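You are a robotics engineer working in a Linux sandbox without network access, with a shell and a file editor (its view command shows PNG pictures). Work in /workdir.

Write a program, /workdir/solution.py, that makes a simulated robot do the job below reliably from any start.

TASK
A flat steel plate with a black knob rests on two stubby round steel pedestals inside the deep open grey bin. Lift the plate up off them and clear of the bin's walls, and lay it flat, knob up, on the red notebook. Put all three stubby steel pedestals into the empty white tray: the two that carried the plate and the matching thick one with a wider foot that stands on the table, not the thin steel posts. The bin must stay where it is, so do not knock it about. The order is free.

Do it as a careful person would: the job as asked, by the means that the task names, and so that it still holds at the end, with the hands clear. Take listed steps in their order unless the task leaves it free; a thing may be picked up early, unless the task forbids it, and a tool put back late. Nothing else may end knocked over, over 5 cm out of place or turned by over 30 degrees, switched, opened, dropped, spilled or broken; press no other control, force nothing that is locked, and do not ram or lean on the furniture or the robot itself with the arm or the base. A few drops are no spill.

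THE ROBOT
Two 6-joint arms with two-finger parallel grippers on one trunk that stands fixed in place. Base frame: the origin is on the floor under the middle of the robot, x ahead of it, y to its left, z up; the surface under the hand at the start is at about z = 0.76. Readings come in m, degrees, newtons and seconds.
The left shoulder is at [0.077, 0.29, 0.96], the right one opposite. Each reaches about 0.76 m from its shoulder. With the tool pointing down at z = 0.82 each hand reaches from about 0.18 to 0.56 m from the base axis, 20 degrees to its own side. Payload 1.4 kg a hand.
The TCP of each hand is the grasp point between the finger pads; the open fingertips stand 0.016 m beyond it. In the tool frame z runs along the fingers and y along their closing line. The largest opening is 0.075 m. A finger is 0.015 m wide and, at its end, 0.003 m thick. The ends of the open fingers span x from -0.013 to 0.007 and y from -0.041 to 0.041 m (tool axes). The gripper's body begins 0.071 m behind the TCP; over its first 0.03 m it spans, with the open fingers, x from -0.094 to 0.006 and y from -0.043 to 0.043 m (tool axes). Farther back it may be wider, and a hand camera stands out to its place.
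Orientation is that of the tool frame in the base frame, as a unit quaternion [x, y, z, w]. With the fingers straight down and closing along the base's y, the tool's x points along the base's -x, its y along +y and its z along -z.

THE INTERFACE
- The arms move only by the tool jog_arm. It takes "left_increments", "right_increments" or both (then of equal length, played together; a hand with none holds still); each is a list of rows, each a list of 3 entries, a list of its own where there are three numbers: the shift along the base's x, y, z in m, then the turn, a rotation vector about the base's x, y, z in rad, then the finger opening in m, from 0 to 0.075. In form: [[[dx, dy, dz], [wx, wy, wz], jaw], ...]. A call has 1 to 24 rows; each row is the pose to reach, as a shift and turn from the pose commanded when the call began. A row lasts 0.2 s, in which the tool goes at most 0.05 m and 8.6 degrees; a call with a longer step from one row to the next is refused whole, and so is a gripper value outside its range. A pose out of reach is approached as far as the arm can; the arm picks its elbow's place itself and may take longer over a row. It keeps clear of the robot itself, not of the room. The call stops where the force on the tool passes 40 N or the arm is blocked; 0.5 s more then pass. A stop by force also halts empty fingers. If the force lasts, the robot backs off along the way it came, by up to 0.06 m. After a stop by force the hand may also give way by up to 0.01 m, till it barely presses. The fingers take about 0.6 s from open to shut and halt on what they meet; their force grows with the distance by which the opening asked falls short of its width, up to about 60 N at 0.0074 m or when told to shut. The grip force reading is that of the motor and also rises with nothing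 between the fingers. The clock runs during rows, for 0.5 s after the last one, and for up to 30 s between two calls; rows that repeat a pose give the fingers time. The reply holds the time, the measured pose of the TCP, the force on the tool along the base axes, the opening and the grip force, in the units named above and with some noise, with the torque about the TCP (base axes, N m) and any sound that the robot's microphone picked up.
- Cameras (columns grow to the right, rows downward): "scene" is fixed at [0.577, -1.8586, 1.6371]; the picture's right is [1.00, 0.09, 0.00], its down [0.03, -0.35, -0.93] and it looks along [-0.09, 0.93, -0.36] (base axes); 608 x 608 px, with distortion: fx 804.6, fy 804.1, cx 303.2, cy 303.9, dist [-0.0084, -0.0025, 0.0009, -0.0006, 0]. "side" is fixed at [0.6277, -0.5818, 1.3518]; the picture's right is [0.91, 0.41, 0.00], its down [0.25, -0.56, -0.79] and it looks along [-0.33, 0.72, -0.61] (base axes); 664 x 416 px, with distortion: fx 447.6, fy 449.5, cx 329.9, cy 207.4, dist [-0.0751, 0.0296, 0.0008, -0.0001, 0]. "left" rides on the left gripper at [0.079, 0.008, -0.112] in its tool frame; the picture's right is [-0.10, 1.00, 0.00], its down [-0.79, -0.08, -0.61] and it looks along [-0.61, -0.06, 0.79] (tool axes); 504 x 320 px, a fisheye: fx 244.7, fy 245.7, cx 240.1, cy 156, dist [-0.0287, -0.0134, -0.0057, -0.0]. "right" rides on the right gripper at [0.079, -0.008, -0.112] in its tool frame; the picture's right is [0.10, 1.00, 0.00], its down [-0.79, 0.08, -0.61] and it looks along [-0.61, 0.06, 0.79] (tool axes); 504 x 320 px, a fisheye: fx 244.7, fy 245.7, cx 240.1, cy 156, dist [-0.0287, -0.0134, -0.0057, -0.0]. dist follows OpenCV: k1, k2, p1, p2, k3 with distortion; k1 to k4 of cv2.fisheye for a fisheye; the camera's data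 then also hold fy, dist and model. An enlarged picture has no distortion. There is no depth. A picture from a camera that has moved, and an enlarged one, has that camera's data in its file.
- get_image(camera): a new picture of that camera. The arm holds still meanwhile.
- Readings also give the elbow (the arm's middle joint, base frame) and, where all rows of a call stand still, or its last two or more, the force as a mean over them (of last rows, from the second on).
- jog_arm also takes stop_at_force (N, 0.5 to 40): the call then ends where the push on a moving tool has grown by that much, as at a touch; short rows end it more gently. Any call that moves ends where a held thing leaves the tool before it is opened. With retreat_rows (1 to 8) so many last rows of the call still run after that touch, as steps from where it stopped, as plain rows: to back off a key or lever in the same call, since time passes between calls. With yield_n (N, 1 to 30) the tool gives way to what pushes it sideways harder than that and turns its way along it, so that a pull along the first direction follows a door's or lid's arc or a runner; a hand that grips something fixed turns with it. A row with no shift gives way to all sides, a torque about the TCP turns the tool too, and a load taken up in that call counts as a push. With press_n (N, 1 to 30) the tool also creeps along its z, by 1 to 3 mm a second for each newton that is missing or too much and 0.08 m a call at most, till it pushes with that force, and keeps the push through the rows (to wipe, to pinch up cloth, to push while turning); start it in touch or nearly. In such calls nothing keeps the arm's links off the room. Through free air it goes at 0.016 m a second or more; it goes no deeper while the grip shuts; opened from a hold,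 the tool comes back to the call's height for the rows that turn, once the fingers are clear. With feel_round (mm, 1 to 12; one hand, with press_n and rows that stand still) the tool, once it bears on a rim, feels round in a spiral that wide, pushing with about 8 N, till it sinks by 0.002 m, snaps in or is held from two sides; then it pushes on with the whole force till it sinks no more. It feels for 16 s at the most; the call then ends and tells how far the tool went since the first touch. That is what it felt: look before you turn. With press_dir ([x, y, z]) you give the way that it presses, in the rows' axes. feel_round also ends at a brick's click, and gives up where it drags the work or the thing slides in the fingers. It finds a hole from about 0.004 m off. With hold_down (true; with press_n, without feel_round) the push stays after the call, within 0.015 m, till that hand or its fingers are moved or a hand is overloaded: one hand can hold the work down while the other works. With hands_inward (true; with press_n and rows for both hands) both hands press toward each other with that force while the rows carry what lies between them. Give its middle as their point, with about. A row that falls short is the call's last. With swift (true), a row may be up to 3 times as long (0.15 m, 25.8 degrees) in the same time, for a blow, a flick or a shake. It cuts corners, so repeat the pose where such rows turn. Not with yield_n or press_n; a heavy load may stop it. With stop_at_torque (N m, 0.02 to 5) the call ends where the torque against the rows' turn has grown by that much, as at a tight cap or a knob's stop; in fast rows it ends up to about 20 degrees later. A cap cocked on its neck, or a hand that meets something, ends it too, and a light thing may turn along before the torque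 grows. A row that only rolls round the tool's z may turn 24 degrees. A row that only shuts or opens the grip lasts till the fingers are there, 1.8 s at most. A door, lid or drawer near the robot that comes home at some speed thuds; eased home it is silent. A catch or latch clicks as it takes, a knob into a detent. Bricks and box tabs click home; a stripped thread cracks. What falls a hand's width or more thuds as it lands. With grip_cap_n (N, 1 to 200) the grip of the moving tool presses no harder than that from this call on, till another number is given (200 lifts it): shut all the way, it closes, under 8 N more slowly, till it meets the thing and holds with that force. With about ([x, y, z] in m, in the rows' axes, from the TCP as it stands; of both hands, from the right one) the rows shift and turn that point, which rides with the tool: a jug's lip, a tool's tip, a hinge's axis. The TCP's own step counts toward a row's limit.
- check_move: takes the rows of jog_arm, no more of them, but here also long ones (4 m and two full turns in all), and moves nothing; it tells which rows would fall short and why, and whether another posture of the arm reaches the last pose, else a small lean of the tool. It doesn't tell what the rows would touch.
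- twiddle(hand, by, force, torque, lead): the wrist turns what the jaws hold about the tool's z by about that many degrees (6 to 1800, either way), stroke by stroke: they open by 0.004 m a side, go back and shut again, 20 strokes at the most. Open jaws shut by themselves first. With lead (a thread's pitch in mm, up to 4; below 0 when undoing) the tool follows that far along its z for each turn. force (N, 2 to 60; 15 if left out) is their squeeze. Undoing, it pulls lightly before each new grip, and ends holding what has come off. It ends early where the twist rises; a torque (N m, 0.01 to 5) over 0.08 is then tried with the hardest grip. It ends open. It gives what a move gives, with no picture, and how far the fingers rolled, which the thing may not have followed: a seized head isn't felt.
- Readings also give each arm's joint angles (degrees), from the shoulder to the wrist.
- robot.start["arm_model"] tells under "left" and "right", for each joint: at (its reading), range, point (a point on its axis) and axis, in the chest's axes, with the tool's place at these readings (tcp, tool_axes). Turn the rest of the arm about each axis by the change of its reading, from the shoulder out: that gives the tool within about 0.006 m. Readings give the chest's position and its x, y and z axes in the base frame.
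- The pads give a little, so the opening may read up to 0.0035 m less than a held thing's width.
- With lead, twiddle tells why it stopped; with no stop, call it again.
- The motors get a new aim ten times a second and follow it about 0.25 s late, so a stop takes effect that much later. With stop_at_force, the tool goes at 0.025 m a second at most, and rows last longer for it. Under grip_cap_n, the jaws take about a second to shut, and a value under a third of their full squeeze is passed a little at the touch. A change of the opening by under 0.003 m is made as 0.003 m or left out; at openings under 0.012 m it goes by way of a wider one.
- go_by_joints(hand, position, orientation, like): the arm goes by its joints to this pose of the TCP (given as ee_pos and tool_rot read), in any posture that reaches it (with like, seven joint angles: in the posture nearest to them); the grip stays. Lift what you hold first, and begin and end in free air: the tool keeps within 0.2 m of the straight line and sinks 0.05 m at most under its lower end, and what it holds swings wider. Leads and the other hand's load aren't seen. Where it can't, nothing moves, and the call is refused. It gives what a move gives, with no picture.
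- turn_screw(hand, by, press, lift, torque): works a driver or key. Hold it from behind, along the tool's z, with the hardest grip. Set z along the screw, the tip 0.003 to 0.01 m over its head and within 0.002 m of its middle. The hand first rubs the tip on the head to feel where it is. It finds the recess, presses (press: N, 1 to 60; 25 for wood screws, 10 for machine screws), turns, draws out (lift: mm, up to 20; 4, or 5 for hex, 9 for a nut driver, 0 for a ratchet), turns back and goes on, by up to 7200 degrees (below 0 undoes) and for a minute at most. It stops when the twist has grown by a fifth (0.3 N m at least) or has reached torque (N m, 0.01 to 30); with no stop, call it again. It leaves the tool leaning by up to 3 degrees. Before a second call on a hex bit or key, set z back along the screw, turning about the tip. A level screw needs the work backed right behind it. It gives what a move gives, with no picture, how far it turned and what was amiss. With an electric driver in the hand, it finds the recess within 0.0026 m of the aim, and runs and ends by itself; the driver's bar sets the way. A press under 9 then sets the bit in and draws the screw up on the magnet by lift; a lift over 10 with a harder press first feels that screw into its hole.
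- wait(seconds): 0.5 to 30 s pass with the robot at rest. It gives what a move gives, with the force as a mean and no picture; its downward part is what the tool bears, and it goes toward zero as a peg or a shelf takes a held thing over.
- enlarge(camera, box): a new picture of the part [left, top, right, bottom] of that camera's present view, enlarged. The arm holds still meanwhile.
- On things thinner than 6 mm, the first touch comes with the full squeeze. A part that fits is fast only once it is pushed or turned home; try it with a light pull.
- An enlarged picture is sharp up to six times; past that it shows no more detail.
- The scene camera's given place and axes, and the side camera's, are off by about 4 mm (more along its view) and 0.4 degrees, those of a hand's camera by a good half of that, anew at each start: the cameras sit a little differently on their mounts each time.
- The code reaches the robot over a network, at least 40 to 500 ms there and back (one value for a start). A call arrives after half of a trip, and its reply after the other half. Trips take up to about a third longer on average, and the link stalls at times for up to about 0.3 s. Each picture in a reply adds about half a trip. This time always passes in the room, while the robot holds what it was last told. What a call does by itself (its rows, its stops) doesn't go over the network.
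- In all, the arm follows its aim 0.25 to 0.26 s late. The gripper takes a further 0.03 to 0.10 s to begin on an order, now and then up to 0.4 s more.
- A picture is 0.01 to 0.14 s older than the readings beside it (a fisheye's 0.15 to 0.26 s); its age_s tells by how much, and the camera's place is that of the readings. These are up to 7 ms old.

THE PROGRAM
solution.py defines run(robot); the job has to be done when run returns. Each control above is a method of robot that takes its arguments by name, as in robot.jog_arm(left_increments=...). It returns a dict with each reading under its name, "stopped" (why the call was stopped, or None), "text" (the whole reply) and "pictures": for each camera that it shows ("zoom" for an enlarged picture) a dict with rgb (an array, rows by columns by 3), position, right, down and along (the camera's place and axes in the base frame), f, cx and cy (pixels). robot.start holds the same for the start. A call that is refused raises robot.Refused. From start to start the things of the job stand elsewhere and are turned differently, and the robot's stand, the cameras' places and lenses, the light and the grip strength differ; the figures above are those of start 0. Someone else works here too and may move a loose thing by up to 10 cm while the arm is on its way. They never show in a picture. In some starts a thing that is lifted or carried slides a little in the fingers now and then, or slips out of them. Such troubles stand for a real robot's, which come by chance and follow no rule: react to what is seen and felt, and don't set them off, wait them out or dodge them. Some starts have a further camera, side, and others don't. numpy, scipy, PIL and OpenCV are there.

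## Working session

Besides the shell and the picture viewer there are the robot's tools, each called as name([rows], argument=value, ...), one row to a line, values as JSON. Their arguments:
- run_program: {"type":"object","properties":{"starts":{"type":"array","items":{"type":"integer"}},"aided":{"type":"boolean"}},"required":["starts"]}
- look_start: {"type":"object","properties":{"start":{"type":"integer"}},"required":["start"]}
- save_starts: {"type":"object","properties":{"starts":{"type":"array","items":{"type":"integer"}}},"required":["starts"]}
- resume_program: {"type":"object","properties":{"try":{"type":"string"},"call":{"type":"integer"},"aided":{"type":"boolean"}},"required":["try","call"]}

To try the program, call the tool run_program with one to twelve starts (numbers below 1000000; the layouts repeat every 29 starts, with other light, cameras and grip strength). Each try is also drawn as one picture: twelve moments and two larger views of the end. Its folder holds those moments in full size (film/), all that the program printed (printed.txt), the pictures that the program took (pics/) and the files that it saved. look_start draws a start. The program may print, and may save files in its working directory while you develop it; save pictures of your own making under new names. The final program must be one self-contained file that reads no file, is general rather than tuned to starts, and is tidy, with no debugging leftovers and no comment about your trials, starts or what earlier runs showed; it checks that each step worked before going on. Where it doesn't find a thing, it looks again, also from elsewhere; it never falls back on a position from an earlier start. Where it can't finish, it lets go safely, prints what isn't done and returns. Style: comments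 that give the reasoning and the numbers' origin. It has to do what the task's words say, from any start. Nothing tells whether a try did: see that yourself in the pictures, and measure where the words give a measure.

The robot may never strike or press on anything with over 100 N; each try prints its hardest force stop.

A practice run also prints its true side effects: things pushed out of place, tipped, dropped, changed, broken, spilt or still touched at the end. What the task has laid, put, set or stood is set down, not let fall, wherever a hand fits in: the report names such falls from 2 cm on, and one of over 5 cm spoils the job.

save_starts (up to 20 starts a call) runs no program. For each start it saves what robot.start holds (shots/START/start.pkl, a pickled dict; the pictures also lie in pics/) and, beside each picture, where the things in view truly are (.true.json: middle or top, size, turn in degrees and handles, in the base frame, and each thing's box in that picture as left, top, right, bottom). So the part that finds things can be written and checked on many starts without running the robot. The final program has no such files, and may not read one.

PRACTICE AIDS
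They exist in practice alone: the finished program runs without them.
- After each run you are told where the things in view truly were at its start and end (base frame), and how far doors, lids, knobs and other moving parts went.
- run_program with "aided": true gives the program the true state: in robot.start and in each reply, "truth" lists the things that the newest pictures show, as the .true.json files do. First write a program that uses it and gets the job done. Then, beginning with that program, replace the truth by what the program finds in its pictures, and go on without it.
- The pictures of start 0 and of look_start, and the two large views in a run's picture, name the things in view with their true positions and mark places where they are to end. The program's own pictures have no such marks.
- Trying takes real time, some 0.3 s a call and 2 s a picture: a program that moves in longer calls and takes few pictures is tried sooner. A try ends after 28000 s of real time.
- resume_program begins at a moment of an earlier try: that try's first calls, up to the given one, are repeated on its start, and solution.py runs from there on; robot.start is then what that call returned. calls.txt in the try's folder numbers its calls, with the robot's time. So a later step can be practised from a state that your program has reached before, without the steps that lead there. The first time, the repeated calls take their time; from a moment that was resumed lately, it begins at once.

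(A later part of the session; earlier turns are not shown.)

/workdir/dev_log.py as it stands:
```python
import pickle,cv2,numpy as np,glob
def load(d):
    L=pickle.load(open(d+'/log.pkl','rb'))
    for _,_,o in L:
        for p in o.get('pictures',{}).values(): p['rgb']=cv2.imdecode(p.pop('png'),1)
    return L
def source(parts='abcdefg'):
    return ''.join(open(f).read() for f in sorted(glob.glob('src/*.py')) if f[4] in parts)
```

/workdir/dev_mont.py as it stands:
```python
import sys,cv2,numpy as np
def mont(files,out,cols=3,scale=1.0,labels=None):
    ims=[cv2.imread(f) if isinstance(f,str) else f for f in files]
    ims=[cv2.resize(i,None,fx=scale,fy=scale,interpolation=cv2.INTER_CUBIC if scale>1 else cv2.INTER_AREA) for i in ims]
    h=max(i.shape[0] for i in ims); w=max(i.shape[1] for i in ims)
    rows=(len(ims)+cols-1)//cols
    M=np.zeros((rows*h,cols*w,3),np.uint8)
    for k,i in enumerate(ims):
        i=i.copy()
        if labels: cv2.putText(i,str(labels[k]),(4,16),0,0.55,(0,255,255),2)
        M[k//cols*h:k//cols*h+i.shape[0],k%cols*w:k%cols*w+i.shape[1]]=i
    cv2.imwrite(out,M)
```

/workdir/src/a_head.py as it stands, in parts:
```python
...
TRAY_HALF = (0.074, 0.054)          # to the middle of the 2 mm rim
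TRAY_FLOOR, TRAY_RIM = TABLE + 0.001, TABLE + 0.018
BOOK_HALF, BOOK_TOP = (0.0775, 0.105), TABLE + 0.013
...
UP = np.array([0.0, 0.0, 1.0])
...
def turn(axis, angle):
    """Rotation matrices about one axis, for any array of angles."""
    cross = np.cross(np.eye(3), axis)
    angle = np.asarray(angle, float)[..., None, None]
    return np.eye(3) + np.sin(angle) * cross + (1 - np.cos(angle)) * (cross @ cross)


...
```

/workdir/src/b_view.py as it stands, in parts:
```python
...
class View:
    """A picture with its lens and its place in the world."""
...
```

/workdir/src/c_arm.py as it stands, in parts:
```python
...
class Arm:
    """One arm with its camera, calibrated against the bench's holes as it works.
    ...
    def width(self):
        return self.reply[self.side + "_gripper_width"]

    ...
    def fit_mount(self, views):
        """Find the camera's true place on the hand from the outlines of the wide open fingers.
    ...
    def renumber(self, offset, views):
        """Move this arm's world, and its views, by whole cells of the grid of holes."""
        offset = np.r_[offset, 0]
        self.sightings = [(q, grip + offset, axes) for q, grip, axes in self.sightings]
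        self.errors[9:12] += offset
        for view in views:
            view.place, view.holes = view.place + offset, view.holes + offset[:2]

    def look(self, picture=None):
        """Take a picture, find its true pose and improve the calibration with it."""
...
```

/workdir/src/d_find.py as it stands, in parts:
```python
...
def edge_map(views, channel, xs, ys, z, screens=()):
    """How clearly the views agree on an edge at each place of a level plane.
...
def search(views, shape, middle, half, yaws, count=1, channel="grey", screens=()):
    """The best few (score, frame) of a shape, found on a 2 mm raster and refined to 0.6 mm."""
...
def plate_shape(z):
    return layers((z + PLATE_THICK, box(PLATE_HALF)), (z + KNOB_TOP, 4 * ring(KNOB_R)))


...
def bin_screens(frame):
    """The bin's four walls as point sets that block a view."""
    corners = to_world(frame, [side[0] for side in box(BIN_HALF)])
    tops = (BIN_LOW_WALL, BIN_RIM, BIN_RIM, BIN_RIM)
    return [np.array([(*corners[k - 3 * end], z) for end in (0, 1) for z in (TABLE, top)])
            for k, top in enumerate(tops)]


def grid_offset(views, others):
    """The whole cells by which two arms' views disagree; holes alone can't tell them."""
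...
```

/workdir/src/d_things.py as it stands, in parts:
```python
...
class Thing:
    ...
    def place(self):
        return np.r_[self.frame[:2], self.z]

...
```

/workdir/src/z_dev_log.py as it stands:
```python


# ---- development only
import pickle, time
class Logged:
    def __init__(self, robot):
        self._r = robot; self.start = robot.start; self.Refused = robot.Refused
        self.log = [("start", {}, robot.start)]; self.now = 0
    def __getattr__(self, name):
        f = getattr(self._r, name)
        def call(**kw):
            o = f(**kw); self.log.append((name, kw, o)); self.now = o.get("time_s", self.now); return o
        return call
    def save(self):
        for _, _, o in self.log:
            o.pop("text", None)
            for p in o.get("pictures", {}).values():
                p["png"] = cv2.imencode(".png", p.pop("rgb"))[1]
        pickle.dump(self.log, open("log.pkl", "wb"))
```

```bash
cd /workdir; cat > dev_cache.py <<'E'
"""replay logs -> cache/<run>.pkl: list of groups (kind, [(picture, place, axes, clear, locked, side, call)], truth in my frame)"""
import sys,os,builtins
from dev_log import *
exec(source('abcd'))
print=lambda *a:None
os.makedirs('cache',exist_ok=True)
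def things(o): return [t for t in o.get('truth',[]) if 'centre' in t and t['name'] in('bath lid','tall pedestal','notebook','drying tray','parts bin')]
for d in sys.argv[1:]:
    L=load(d)
    class Rb: start=L[0][2]
    arms={s:Arm(Rb,s) for s in ('left','right')};V={'left':[],'right':[]};seq=[];first=True
    for i,(n,k,o) in enumerate(L[1:],1):
        if 'left_ee_pos' in o:
            for a in arms.values(): a.reply=o
        if n=='get_image' and k['camera'] in arms:
            c=k['camera'];a=arms[c];p=o['pictures'][c];v=a.look(p);v.side=c;v.call=i;v.pic=p;v.truth=things(o);v.wide=a.width()>.07;v.jaw=a.width();seq.append(v)
            if first:
                V[c].append(v)
                if len(V[c])==4: a.fit_mount([v for v in V[c] if v.locked])
                if len(V['left'])==4:
                    first=False;arms['left'].renumber(grid_offset(V['right'],V['left']),V['left'])
    if not seq: continue
    T0={}
    for t in things(L[0][2])+[t for v in seq[:8] for t in v.truth]: T0.setdefault(t['name'],t)
    (s,f),=search(seq[:8],plate_shape(.802),T0['bath lid']['centre'],(.06,.06),np.zeros(1))
    off=(np.round((f[:2]-T0['bath lid']['centre'][:2]-.0125)/.025)*.025+.0125)
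    groups=[]
    for v in seq:
        v.place[:2]-=off;v.holes=v.holes-off
        if groups and v.wide and groups[-1][-1].wide and len(groups[-1])<(8 if len(groups)==1 else 6): groups[-1].append(v)
        else: groups.append([v])
    out=[]
    for g in groups:
        T={'peds':[]}
        for v in g:
            for t in v.truth:
                if t['name']=='tall pedestal':
                    if not any(np.allclose(t['centre'],u['centre'],atol=.004) for u in T['peds']): T['peds'].append(t)
                else: T[t['name']]=t
        for k in ('parts bin','drying tray','notebook'): T0[k]=T.setdefault(k,T0.get(k))
        out.append(('survey' if g[0].wide else 'hover',[dict(pic={**v.pic,'rgb':cv2.imencode('.png',v.rgb)[1]},place=v.place,axes=v.axes,clear=cv2.imencode('.png',(v.clear*255).astype(np.uint8))[1],locked=v.locked,side=v.side,call=v.call,holes=v.holes,jaw=v.jaw) for v in g],T))
    pickle.dump(out,open('cache/'+os.path.basename(d)+'.pkl','wb'));builtins.print(d,off,[(k[0],len(g)) for k,g,_ in out],flush=True)
E
cat > dev_c.py <<'E'
import sys,os,time,builtins
from dev_log import *
from dev_mont import mont
exec(source('abcdef'))
np.set_printoptions(precision=3,suppress=True,linewidth=220)
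def groups(name,kind=None):
    for gi,(k,g,T) in enumerate(pickle.load(open(name,'rb'))):
        if kind and k!=kind: continue
        V=[]
        for d in g:
            v=View({**d['pic'],'rgb':cv2.imdecode(d['pic']['rgb'],1)});v.place,v.axes,v.locked,v.side,v.call,v.holes=d['place'],d['axes'],d['locked'],d['side'],d['call'],d['holes']
            v.clear=cv2.imdecode(d['clear'],0).astype(np.float32)/255;V.append(v)
        yield gi,V,T
fr=lambda t:np.r_[t['centre'][:2],np.radians(t['yaw'])]
E
export OMP_NUM_THREADS=1; (python3 dev_cache.py runs/008_start3 runs/009_start{0,1,4} & python3 dev_cache.py runs/009_start{5,6,7,8}; wait)
python3 - <<'E'
exec(open('dev_c.py').read())
G=list(groups('cache/009_start0.pkl','survey'))
gi,V,T=G[5];print(T['peds'])
mont([v.rgb[...,::-1] for v in V],'v/a.png',3,1.25)
E
```

```text
runs/009_start5 [0.0125 0.0125] [('s', 8), ('h', 1), ('s', 6), ('h', 1), ('s', 6), ('h', 1), ('s', 6), ('h', 1), ('s', 6), ('h', 1), ('s', 6), ('s', 6)]
runs/008_start3 [-0.0125 -0.0125] [('s', 8), ('h', 1), ('s', 6), ('s', 6), ('s', 6), ('s', 6), ('s', 6), ('s', 6), ('s', 6), ('s', 6), ('s', 6), ('h', 1), ('s', 6)]
runs/009_start6 [ 0.0125 -0.0125] [('s', 8), ('h', 1), ('s', 6), ('h', 1), ('s', 6), ('h', 1), ('s', 6), ('h', 1), ('s', 6), ('h', 1), ('s', 6), ('s', 6)]
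runs/009_start0 [ 0.0125 -0.0125] [('s', 8), ('h', 1), ('s', 6), ('h', 1), ('s', 6), ('h', 1), ('s', 6), ('h', 1), ('s', 6), ('h', 1), ('s', 6), ('s', 6), ('s', 6)]
runs/009_start7 [-0.0125 -0.0125] [('s', 8), ('h', 1), ('s', 6), ('h', 1), ('s', 6), ('h', 1), ('s', 6), ('h', 1), ('s', 6), ('h', 1), ('s', 6), ('s', 6)]
runs/009_start1 [ 0.0125 -0.0125] [('s', 8), ('h', 1), ('s', 6), ('h', 1), ('s', 6), ('h', 1), ('s', 6), ('h', 1), ('s', 6), ('h', 1), ('s', 6)]
runs/009_start8 [0.0125 0.0125] [('s', 8), ('h', 1), ('s', 6), ('s', 6)]
runs/009_start4 [ 0.0125 -0.0125] [('s', 8), ('h', 1), ('s', 6), ('h', 1), ('s', 6), ('h', 1), ('s', 6), ('h', 1), ('s', 6), ('h', 1), ('s', 6), ('h', 1), ('s', 6), ('h', 1)]
[{'name': 'tall pedestal', 'centre': [0.467, 0.053, 0.783], 'size': [0.032, 0.032, 0.038], 'yaw': -175.0, 'tilt': 0, 'foot_top_z': [0.764, 0.802]}, {'name': 'tall pedestal', 'centre': [0.511, 0.052, 0.783], 'size': [0.032, 0.032, 0.038], 'yaw': -155.0, 'tilt': 0, 'foot_top_z': [0.764, 0.802]}, {'name': 'tall pedestal', 'centre': [0.552, 0.049, 0.783], 'size': [0.032, 0.032, 0.038], 'yaw': 93.0, 'tilt': 0, 'foot_top_z': [0.764, 0.802]}]
```

View /workdir/v/a.png

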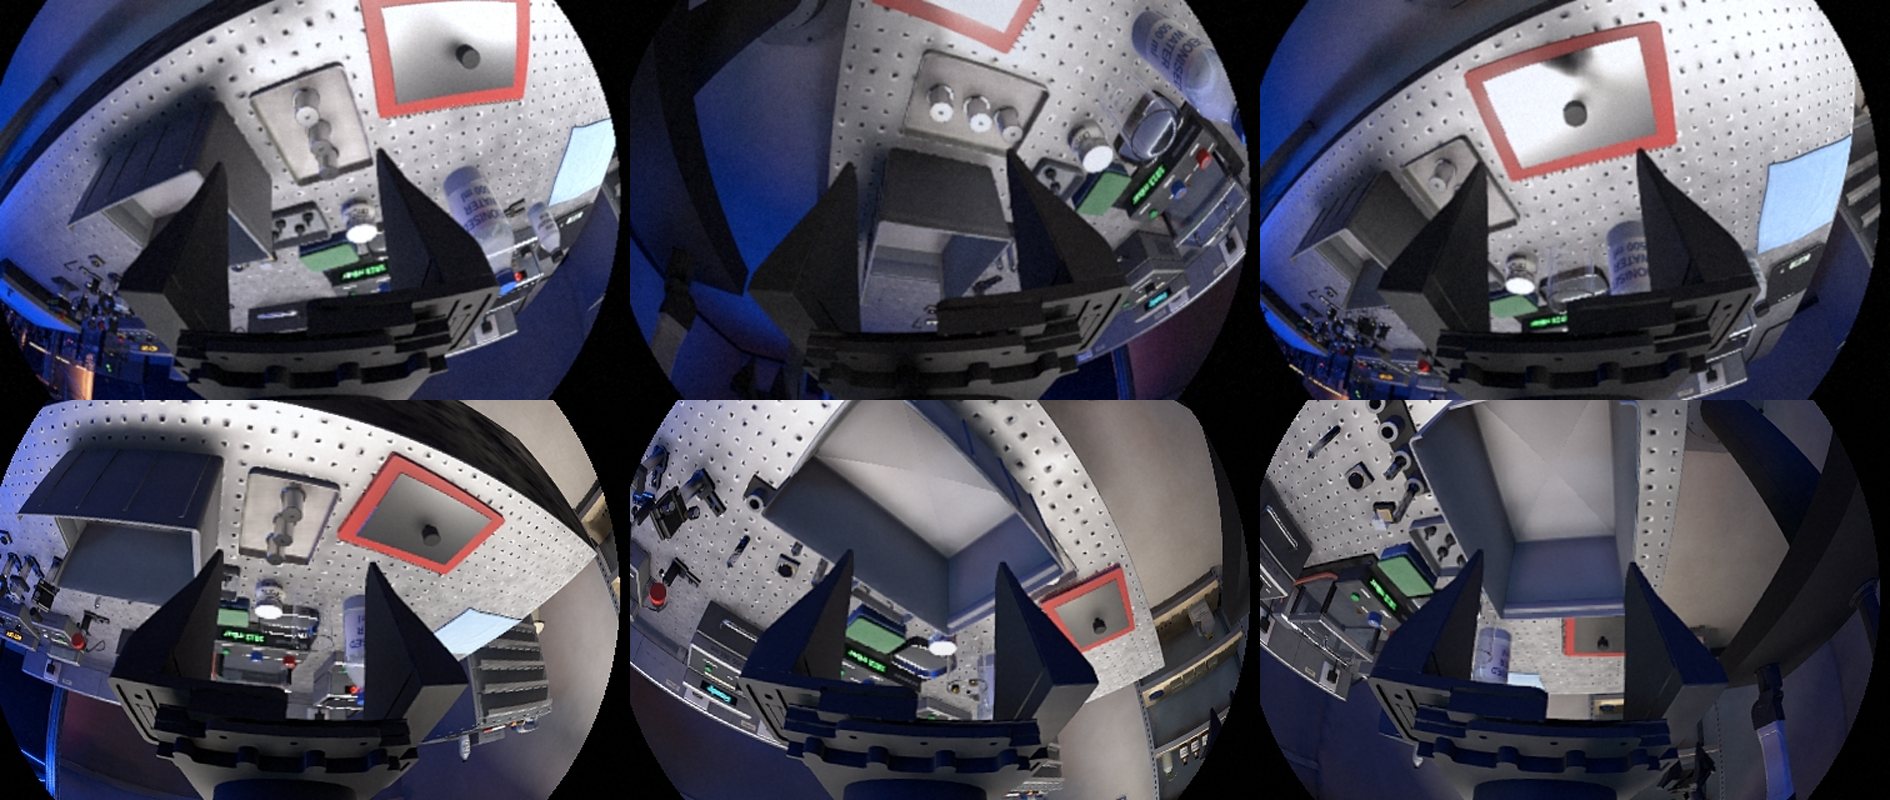

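```bash
cd /workdir; ls cache; sed -i 's/TRAY_FLOOR, TRAY_RIM = TABLE + 0.001, TABLE + 0.018/TRAY_FLOOR, TRAY_RIM = TABLE + 0.004, TABLE + 0.018/' src/a_head.py; cat > dev_f2.py <<'E'
# mean edge maps in the things' true frames
exec(open('dev_c.py').read())
acc={}
def add(key,V,f,z,half,ch='grey',scr=(),res=.0005):
    import copy
    W=[]
    R=turn(UP,-f[2])
    for v in V:
        w=copy.copy(v);w.place=R@(v.place-np.r_[f[:2],0]);w.axes=R@v.axes;W.append(w)
    scr=[(s-np.r_[f[:2],0])@R.T for s in scr]
    E=edge_map(W,ch,np.arange(-half[0],half[0]+1e-6,res),np.arange(-half[1],half[1]+1e-6,res),z,scr)
    acc.setdefault(key,[]).append(E)
for name in sorted(glob.glob('cache/*.pkl')):
    for gi,V,T in groups(name,'survey'):
        B=fr(T['parts bin']);scr=bin_screens(B)
        if gi==0:
            for z in (.879,.882,.885,.888,.831,.825): add(('bin',z),V,B,z,(.09,.135))
            for z in (.774,.778,.782): add(('tray',z),V,fr(T['drying tray']),z,(.09,.07),scr=scr)
            for z in (.77,.773): add(('book',z),V,fr(T['notebook']),z,(.095,.12),'red',scr)
        for p in T['peds']:
            if p['tilt']>3 or (gi==0 and p['foot_top_z'][0]>.762): continue
            for h in (0,.005,.02,.035,.038): add(('ped',h),V,np.r_[p['centre'][:2],0],p['foot_top_z'][0]+h,(.03,.03),scr=scr)
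pickle.dump({k:np.mean(v,0) for k,v in acc.items()},open('v/acc.pkl','wb'))
E
python3 dev_f2.py; python3 - <<'E'
import pickle,numpy as np
np.set_printoptions(precision=2,suppress=True,linewidth=220)
A=pickle.load(open('/workdir/v/acc.pkl','rb'))
for k,E in A.items():
    nx,ny=E.shape;x=(np.arange(nx)-nx//2)*.5;y=(np.arange(ny)-ny//2)*.5
    if k[0]=='ped':
        X,Y=np.meshgrid(x,y,indexing='ij');r=np.hypot(X,Y);S=(E*np.exp(-2j*np.arctan2(Y,X))).real
        print(k,np.array([S[abs(r-q)<.5].mean() for q in range(1,24)]))
    else:
        hx,hy={'bin':(73,115),'tray':(74,54),'book':(77,105)}[k[0]]
        px=E[:,abs(y)<hy-15].real.mean(1);py=-E[abs(x)<hx-15].real.mean(0)
        print(k)
        for n,p,c,h in (('x',px,x,hx),('y',py,y,hy)):
            for s in (-1,1): print('   ',n,s,'from',h-9,np.interp(s*np.arange(h-9,h+9),c,p))
E
```

```text
008_start3.pkl
009_start0.pkl
009_start1.pkl
009_start4.pkl
009_start5.pkl
009_start6.pkl
009_start7.pkl
009_start8.pkl
('bin', 0.879)
    x -1 from 64 [0.06 0.08 0.12 0.16 0.21 0.28 0.36 0.44 0.47 0.41 0.42 0.36 0.24 0.2  0.18 0.14 0.1  0.08]
    x 1 from 64 [0.1  0.12 0.15 0.17 0.19 0.2  0.2  0.17 0.17 0.23 0.34 0.43 0.44 0.48 0.45 0.34 0.23 0.19]
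    y -1 from 106 [ 0.16  0.15  0.18  0.17  0.1   0.06  0.05  0.04 -0.01 -0.04 -0.02 -0.   -0.02 -0.03 -0.01  0.   -0.   -0.01]
    y 1 from 106 [0.42 0.37 0.35 0.34 0.4  0.46 0.47 0.53 0.52 0.43 0.25 0.1  0.13 0.22 0.28 0.29 0.27 0.22]
('bin', 0.882)
    x -1 from 64 [0.01 0.03 0.07 0.11 0.12 0.14 0.22 0.33 0.45 0.55 0.6  0.58 0.41 0.21 0.13 0.12 0.12 0.1 ]
    x 1 from 64 [0.15 0.17 0.19 0.2  0.2  0.19 0.18 0.24 0.39 0.55 0.57 0.5  0.41 0.29 0.17 0.12 0.09 0.07]
    y -1 from 106 [ 0.15  0.15  0.17  0.13  0.06  0.04  0.04  0.04  0.   -0.01  0.01 -0.   -0.02 -0.01 -0.   -0.01 -0.02 -0.03]
    y 1 from 106 [0.21 0.3  0.42 0.54 0.57 0.51 0.35 0.17 0.14 0.35 0.52 0.57 0.5  0.36 0.24 0.18 0.16 0.14]
('bin', 0.885)
    x -1 from 64 [-0.01 -0.    0.02  0.04  0.05  0.08  0.16  0.29  0.41  0.41  0.39  0.58  0.58  0.38  0.27  0.23  0.17  0.11]
    x 1 from 64 [ 0.2   0.22  0.23  0.22  0.23  0.3   0.45  0.6   0.6   0.42  0.31  0.23  0.13  0.04  0.03  0.03  0.02 -0.01]
    y -1 from 106 [ 0.15  0.16  0.16  0.11  0.06  0.04  0.03  0.02  0.01  0.01 -0.01 -0.04 -0.03 -0.02 -0.02 -0.03 -0.03 -0.02]
    y 1 from 106 [0.19 0.2  0.19 0.18 0.23 0.31 0.44 0.53 0.54 0.46 0.33 0.29 0.34 0.36 0.31 0.23 0.17 0.13]
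('bin', 0.888)
    x -1 from 64 [-0.02 -0.02  0.    0.02  0.03  0.04  0.08  0.18  0.32  0.41  0.4   0.41  0.43  0.35  0.33  0.31  0.28  0.23]
    x 1 from 64 [ 0.25  0.27  0.3   0.36  0.45  0.53  0.48  0.31  0.22  0.18  0.09  0.01 -0.01  0.02  0.02  0.    0.    0.02]
    y -1 from 106 [ 0.15  0.17  0.13  0.07  0.04  0.02  0.   -0.01 -0.    0.01 -0.01 -0.02 -0.02 -0.03 -0.03 -0.04 -0.04 -0.03]
    y 1 from 106 [0.12 0.1  0.1  0.14 0.22 0.28 0.3  0.3  0.29 0.29 0.29 0.29 0.26 0.26 0.22 0.19 0.19 0.19]
('bin', 0.831)
    x -1 from 64 [0.18 0.17 0.16 0.15 0.16 0.16 0.16 0.14 0.14 0.15 0.14 0.13 0.15 0.17 0.17 0.14 0.13 0.13]
    x 1 from 64 [ 0.05  0.04  0.03  0.02  0.01  0.01  0.   -0.   -0.01 -0.01 -0.01 -0.01 -0.01 -0.01 -0.01 -0.01 -0.02 -0.01]
    y -1 from 106 [ 0.1   0.14  0.2   0.3   0.4   0.44  0.46  0.42  0.32  0.24  0.24  0.17  0.06  0.01  0.01  0.01 -0.02 -0.05]
    y 1 from 106 [ 0.03  0.03  0.03  0.03  0.04  0.04  0.04  0.03  0.03  0.02  0.01  0.01  0.    0.   -0.   -0.    0.    0.01]
('bin', 0.825)
    x -1 from 64 [0.16 0.16 0.15 0.17 0.17 0.17 0.16 0.14 0.15 0.15 0.14 0.14 0.16 0.17 0.16 0.15 0.14 0.13]
    x 1 from 64 [ 0.13  0.11  0.08  0.06  0.05  0.03  0.02  0.02  0.01 -0.   -0.   -0.   -0.01 -0.01 -0.01 -0.01 -0.01 -0.01]
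    y -1 from 106 [0.22 0.25 0.23 0.23 0.28 0.31 0.29 0.25 0.21 0.18 0.2  0.25 0.23 0.16 0.13 0.13 0.12 0.08]
    y 1 from 106 [ 0.04  0.04  0.04  0.04  0.04  0.04  0.03  0.02  0.02  0.01  0.01  0.    0.   -0.   -0.    0.    0.01  0.01]
('tray', 0.774)
    x -1 from 65 [0.05 0.05 0.06 0.1  0.17 0.26 0.38 0.53 0.66 0.66 0.46 0.33 0.4  0.44 0.43 0.41 0.38 0.35]
    x 1 from 65 [0.5  0.43 0.34 0.23 0.15 0.12 0.18 0.32 0.47 0.59 0.65 0.65 0.57 0.46 0.34 0.23 0.14 0.08]
    y -1 from 45 [0.32 0.36 0.38 0.39 0.37 0.3  0.22 0.21 0.3  0.33 0.26 0.14 0.07 0.08 0.1  0.12 0.12 0.11]
    y 1 from 45 [0.13 0.15 0.19 0.24 0.3  0.33 0.31 0.28 0.46 0.58 0.51 0.27 0.28 0.33 0.32 0.28 0.2  0.13]
('tray', 0.778)
    x -1 from 65 [0.07 0.05 0.04 0.04 0.05 0.08 0.13 0.24 0.39 0.55 0.62 0.55 0.53 0.48 0.43 0.38 0.34 0.32]
    x 1 from 65 [ 0.28  0.26  0.25  0.3   0.39  0.5   0.6   0.66  0.63  0.54  0.41  0.27  0.14  0.05  0.01  0.01  0.   -0.01]
    y -1 from 45 [0.28 0.3  0.31 0.32 0.31 0.27 0.31 0.29 0.24 0.2  0.19 0.16 0.13 0.11 0.09 0.06 0.04 0.05]
    y 1 from 45 [0.1  0.14 0.18 0.22 0.25 0.23 0.21 0.24 0.34 0.46 0.49 0.42 0.24 0.22 0.3  0.32 0.25 0.18]
('tray', 0.782)
    x -1 from 65 [0.08 0.07 0.06 0.06 0.05 0.04 0.04 0.07 0.14 0.26 0.39 0.47 0.51 0.58 0.56 0.48 0.41 0.36]
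    x 1 from 65 [ 0.39  0.44  0.51  0.55  0.58  0.54  0.45  0.32  0.19  0.08  0.02 -0.01 -0.01 -0.   -0.   -0.01 -0.   -0.  ]
    y -1 from 45 [0.27 0.31 0.31 0.27 0.27 0.31 0.31 0.27 0.24 0.19 0.12 0.07 0.06 0.06 0.05 0.05 0.06 0.08]
    y 1 from 45 [0.14 0.17 0.19 0.2  0.19 0.2  0.21 0.18 0.18 0.21 0.27 0.34 0.36 0.27 0.24 0.27 0.27 0.24]
('book', 0.77)
    x -1 from 68 [0.39 0.48 0.52 0.51 0.44 0.34 0.24 0.16 0.1  0.06 0.04 0.02 0.01 0.01 0.   0.   0.   0.  ]
    x 1 from 68 [0.04 0.06 0.09 0.13 0.19 0.28 0.39 0.49 0.56 0.56 0.49 0.37 0.25 0.16 0.1  0.06 0.04 0.03]
    y -1 from 96 [0.06 0.08 0.12 0.16 0.22 0.29 0.36 0.43 0.47 0.47 0.42 0.35 0.27 0.19 0.13 0.09 0.06 0.03]
    y 1 from 96 [0.05 0.07 0.09 0.13 0.18 0.25 0.34 0.42 0.48 0.47 0.4  0.32 0.25 0.18 0.12 0.09 0.06 0.04]
('book', 0.773)
    x -1 from 68 [0.42 0.49 0.5  0.45 0.37 0.28 0.21 0.15 0.1  0.07 0.04 0.03 0.02 0.01 0.01 0.01 0.   0.  ]
    x 1 from 68 [0.07 0.09 0.13 0.19 0.26 0.36 0.45 0.52 0.53 0.47 0.37 0.26 0.18 0.12 0.08 0.05 0.03 0.02]
    y -1 from 96 [0.07 0.1  0.15 0.22 0.32 0.42 0.49 0.48 0.39 0.3  0.23 0.19 0.17 0.15 0.13 0.11 0.09 0.06]
    y 1 from 96 [0.08 0.11 0.14 0.19 0.26 0.34 0.4  0.43 0.4  0.35 0.29 0.23 0.18 0.14 0.1  0.07 0.05 0.04]
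('ped', 0) [-0.   -0.   -0.    0.    0.    0.01  0.03  0.05  0.09  0.1   0.09  0.08  0.13  0.2   0.25  0.25  0.21  0.14  0.07  0.04  0.04  0.04  0.05]
('ped', 0.005) [-0.   -0.01 -0.01 -0.01 -0.02 -0.02 -0.01  0.    0.05  0.12  0.18  0.16  0.07  0.06  0.16  0.21  0.21  0.18  0.13  0.08  0.05  0.04  0.04]
('ped', 0.02) [ 0.    0.    0.01  0.01  0.02  0.02  0.01 -0.   -0.01 -0.    0.04  0.09  0.1   0.09  0.07  0.06  0.05  0.04  0.04  0.04  0.05  0.05  0.06]
('ped', 0.035) [-0.01 -0.    0.03  0.05  0.05  0.05  0.06  0.11  0.18  0.28  0.36  0.36  0.31  0.23  0.15  0.07  0.01 -0.01 -0.02 -0.02 -0.02 -0.02 -0.01]
('ped', 0.038) [ 0.13  0.31  0.36  0.28  0.15  0.06  0.04  0.08  0.19  0.32  0.43  0.44  0.34  0.2   0.09  0.02 -0.01 -0.02 -0.02 -0.02 -0.02 -0.02 -0.01]
```

```bash
cd /workdir; ls; cat build.sh; wc -l src/*; cat src/a_head.py src/b_view.py
```

```text
build.sh
cache
dev_c.py
dev_cache.py
dev_cam.py
dev_f1.py
dev_f2.py
dev_head.py
dev_kin.py
dev_lay.py
dev_log.py
dev_mont.py
dev_p1.py
dev_p2.py
dev_p3.py
dev_t1.py
dev_t10.py
dev_t2.py
dev_t3.py
dev_t4.py
dev_t5.py
dev_t6.py
dev_t7.py
dev_t8.py
dev_t9.py
dev_tr.py
dev_truth.py
pics
runs
shots
solution.py
src
start0
v
#!/bin/sh
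cd /workdir; cat src/a_*.py src/b_*.py src/c_*.py src/d_find.py src/d_things.py src/e_*.py src/f_*.py src/z_dev_log.py src/z_dev_run.py > solution.py; python3 -c "import ast;ast.parse(open('solution.py').read())"; wc -l solution.py
   96 src/a_head.py
  128 src/b_view.py
  283 src/c_arm.py
  129 src/d_find.py
  122 src/d_things.py
  165 src/e_plan.py
  223 src/f_job.py
   19 src/z_dev_log.py
   15 src/z_dev_run.py
   26 src/z_dev_survey.py
 1206 total
"""Move a knobbed plate from a bin onto a notebook, and three pedestals into a tray."""
import itertools

import cv2
import numpy as np
from scipy.optimize import least_squares
from scipy.spatial.transform import Rotation as Rot

# --------------------------------------------------------------------------- sizes
# Metres and radians throughout.  The sizes of the things are measured in calibrated pictures.
TABLE = 0.76                        # height of the bench top
PITCH = 0.025                       # spacing of its tapped holes (metric optical bench)
BIN_HALF = (0.073, 0.1155)          # to the middle of the 5 mm rim; the low wall is at -y
BIN_FLOOR, BIN_LOW_WALL, BIN_RIM = TABLE + 0.004, TABLE + 0.071, TABLE + 0.125
TRAY_HALF = (0.074, 0.054)          # to the middle of the 2 mm rim
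TRAY_FLOOR, TRAY_RIM = TABLE + 0.004, TABLE + 0.018
BOOK_HALF, BOOK_TOP = (0.0775, 0.105), TABLE + 0.013
PLATE_HALF, PLATE_THICK = (0.058, 0.0825), 0.002
KNOB_R, KNOB_HEAD, KNOB_TOP = 0.012, 0.016, 0.028   # top: above the plate's underside
POST_R, FOOT_R, FOOT_H, POST_H = 0.0125, 0.016, 0.005, 0.038    # a pedestal

# The point between the pads, 12 mm from the finger ends and in the middle of their width
# (tool axes), at which a thing is held.  All planned poses are poses of this point.
GRIP = np.array([-0.003, 0.0, 0.004])
JAW_WIDE = 0.075
JAW_OPEN = 0.046                    # 10 mm of play a side; wider fingers would fill the bin
JAW_LOOSE = 0.040                   # enough to let go, between the tray's rims
FREE_AIR = TABLE + 0.21             # from here up a hand is clear of everything
UP = np.array([0.0, 0.0, 1.0])


class Trouble(Exception):
    """A step didn't work out; the main loop looks again and decides anew."""


def turn(axis, angle):
    """Rotation matrices about one axis, for any array of angles."""
    cross = np.cross(np.eye(3), axis)
    angle = np.asarray(angle, float)[..., None, None]
    return np.eye(3) + np.sin(angle) * cross + (1 - np.cos(angle)) * (cross @ cross)


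def rotvec(matrix):
    return Rot.from_matrix(matrix).as_rotvec()


def from_rotvec(vector):
    return Rot.from_rotvec(vector).as_matrix()


def apply(matrix, vector):
    return np.einsum("...ij,...j->...i", matrix, vector)


def wrap(value, period):
    return (value + period / 2) % period - period / 2


def grid(*axes):
    """All combinations of the axes' values, one a row."""
    return np.stack(np.meshgrid(*axes, indexing="ij"), -1).reshape(-1, len(axes))


def spread(half, step):
    """Values from -half to half, zero among them, about a step apart."""
    return np.linspace(-half, half, 2 * int(round(half / step)) + 1)


def circle(radius, count):
    angles = np.linspace(0, 2 * np.pi, count, endpoint=False)
    return radius * np.c_[np.cos(angles), np.sin(angles)]


def to_world(frame, points):
    """Points (x, y, ...) of a frame (x, y, yaw) on the bench, in world x and y."""
    points = np.asarray(points, float)[..., :2]
    return points @ turn(UP, frame[2])[:2, :2].T + frame[:2]


def to_frame(frame, points):
    return (np.asarray(points, float)[..., :2] - frame[:2]) @ turn(UP, frame[2])[:2, :2]


def tool_axes(pose):
    """Orientation of poses (x, y, z, heading, tilt).

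    The closing line is always level, as upright cylinders need it.  At tilt 0 the fingers
    point down; a tilt swings them up towards the heading, which lengthens the arm's reach.
    """
    pose = np.asarray(pose)
    return turn(UP, pose[..., 3]) @ turn([0, -1, 0], pose[..., 4]) @ np.diag([-1.0, 1, -1])


def raised(pose, height):
    return pose + np.array([0, 0, height, 0, 0])


# ------------------------------------------------------------------------- pictures
def edge_slopes(image):
    """The image's gradient, scaled so that faint and strong edges both have a length near 1."""
    slopes = np.dstack(np.gradient(cv2.GaussianBlur(image, (0, 0), 0.7))[::-1])
    strongest = cv2.blur(cv2.dilate(np.linalg.norm(slopes, axis=2), np.ones((3, 3))), (3, 3))
    return slopes / (strongest + 0.03)[..., None]              # 0.03 is just above the grain


class View:
    """A picture with its lens and its place in the world."""

    def __init__(self, picture):
        self.rgb = picture["rgb"]
        self.place = np.array(picture["position"], float)
        self.axes = from_rotvec(rotvec(np.array([picture[k] for k in ("right", "down", "along")]).T))
        self.focal = np.array([picture["f"], picture.get("fy", picture["f"])])
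        self.centre = np.array([picture["cx"], picture["cy"]])
        self.fisheye = picture.get("model") == "fisheye"
        self.dist = np.array(picture.get("dist", np.zeros(5)), float)
        # Logarithms make contrasts independent of the light; the offset calms the grain
        # in dark parts.
        self.grey = np.log(self.rgb.astype(np.float32).mean(2) + 12)
        self.clear = np.ones(self.grey.shape, np.float32)      # 0 where the own hand is
        self.holes = np.zeros((0, 2))                          # those that it shows of the bench
        red, green, blue = np.moveaxis(np.log(self.rgb.astype(np.float32) + 12), -1, 0)
        # The notebook's red is 2 to 4 times its green and blue; under 1.4 is a warm light.
        redness = np.clip(red - np.maximum(green, blue), 0.35, 0.8)
        self.edges = {"grey": edge_slopes(self.grey), "red": edge_slopes(redness)}

    def project(self, points):
        """Pixels of world points; far outside the picture for those that the lens can't see."""
        x, y, z = np.moveaxis((points - self.place) @ self.axes, -1, 0)
        k = self.dist
        if self.fisheye:
            r = np.hypot(x, y) + 1e-9
            t = np.arctan2(r, z)
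            scale = t * np.polyval([k[3], k[2], k[1], k[0], 1], t * t) / r
            u, v, seen = x * scale, y * scale, t < 1.1         # the lens's circle ends there
        else:
            a, b = x / np.maximum(z, 1e-3), y / np.maximum(z, 1e-3)
            r2 = a * a + b * b
            scale = np.polyval([k[4], k[1], k[0], 1], r2)
            u = a * scale + 2 * k[2] * a * b + k[3] * (r2 + 2 * a * a)
            v = b * scale + 2 * k[3] * a * b + k[2] * (r2 + 2 * b * b)
            seen = (z > 0) & (r2 < 1.5)
        pixels = np.stack([u, v], -1) * self.focal + self.centre
        pixels[~seen] = -999
        return pixels.astype(np.float32)

    @staticmethod
    def sample(image, pixels):
        """Values of an image at a table of pixels; 0 outside."""
        return cv2.remap(image, pixels, None, cv2.INTER_LINEAR)

    def find_holes(self):
        """World places of small dark spots on the bench plane, as the view is posed now."""
        res = 0.0012
        steps = spread(0.36, res)
        middle = self.place[:2] + 0.15 * self.axes[:2, 2]
        plane = grid(middle[0] + steps, middle[1] + steps, [TABLE]).reshape(len(steps), -1, 3)
        pixels = self.project(plane)
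        top = cv2.GaussianBlur(self.sample(self.grey, pixels), (0, 0), 1.2)
        # Skip far and grazing parts, where one hole spacing covers under 4.5 pixels.
        a, b = np.gradient(pixels, axis=(0, 1))
        detail = (np.abs(a[..., 0] * b[..., 1] - a[..., 1] * b[..., 0])
                  / (np.sqrt((a * a + b * b).sum(-1)) + 1e-9))
        usable = (detail * PITCH / res > 4.5) & (self.sample(self.clear, pixels) > 0.99)
        usable = cv2.erode(usable.astype(np.uint8), np.ones((13, 13)), borderValue=0) > 0
        # A hole (6 mm) is darker than everything on a ring of 7.5 mm radius round it.
        ring = cv2.circle(np.zeros((13, 13), np.uint8), (6, 6), 6, 1)
        depth = cv2.erode(top, ring) - top
        i, j = np.nonzero(usable & (depth > 0.035) & (top == cv2.erode(top, np.ones((11, 11)))))

        def vertex(before, after):
            return 0.5 * (before - after) / np.maximum(before - 2 * top[i, j] + after, 1e-4)

        shift = np.c_[vertex(top[i - 1, j], top[i + 1, j]), vertex(top[i, j - 1], top[i, j + 1])]
        return plane[i, j] + np.c_[res * shift, np.zeros(len(i))]

    def lock(self, anchor, doubt):
        """Correct the view's pose so that the holes fall on whole multiples of the pitch.

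        `doubt` is how far the orientation may be off.  Of the solutions whole cells apart,
        the one that moves the point `anchor` least is taken.  Tells whether it worked.
        """
        rays = self.find_holes() - self.place
        if len(rays) < 20:
            return False
        k = 2 * np.pi / PITCH
        # Coarse search: the right tilt, yaw and height bring all spots into one phase.  The
        # steps keep spots 0.2 m from the middle within a sixth of the pitch.
        yaws = spread(doubt, 0.022)
        heights = (self.place[2] - TABLE) * np.exp(spread(max(0.7 * doubt, 0.04), 0.02))
        similarity = (np.exp(1j * yaws)[:, None] * heights * k).astype(np.complex64)
        best = (0, None)
        for tilt in grid(spread(doubt, 0.028), spread(doubt, 0.028), [0.0]):
            d = rays @ from_rotvec(tilt).T
            z = similarity[..., None] * ((d[:, 0] + 1j * d[:, 1]) / -d[:, 2]).astype(np.complex64)
            score = sum(np.hypot(np.cos(a).sum(-1), np.sin(a).sum(-1)) for a in (z.real, z.imag))
            i, j = np.unravel_index(score.argmax(), score.shape)
            if score[i, j] > best[0]:
                best = (score[i, j], np.r_[rotvec(turn(UP, yaws[i]) @ from_rotvec(tilt)),
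                                           self.place[:2], TABLE + heights[j]])
        x = best[1]                                            # added turn, and new place

        def spots(x):
            d = rays @ from_rotvec(x[:3]).T
            return x[3:5] + d[:, :2] * (TABLE - x[5]) / d[:, 2:]

        def anchor_shift(x):
            return x[3:] + from_rotvec(x[:3]) @ (anchor - self.place) - anchor

        x[3:5] -= np.angle(np.exp(1j * k * spots(x)).sum(0)) / k
        x[3:5] -= PITCH * np.round(anchor_shift(x)[:2] / PITCH)
        for gate in (0.005, 0.003, 0.0025):
            holes = PITCH * np.round(spots(x) / PITCH)
            fits = np.linalg.norm(spots(x) - holes, axis=1) < gate
            # The weak prior only decides what a narrow patch of holes leaves open.
            x = least_squares(lambda x: np.r_[(spots(x) - holes)[fits].ravel() / 0.001,
                                              x[:3] * 4 / doubt, anchor_shift(x) * 10 / doubt],
                              x, loss="soft_l1", x_scale=0.01).x
        if fits.sum() < max(20, 0.3 * len(rays)):              # chance would fit 3 %
            return False
        self.axes, self.place = from_rotvec(x[:3]) @ self.axes, x[3:]
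        self.holes = holes[fits]
        return True
```

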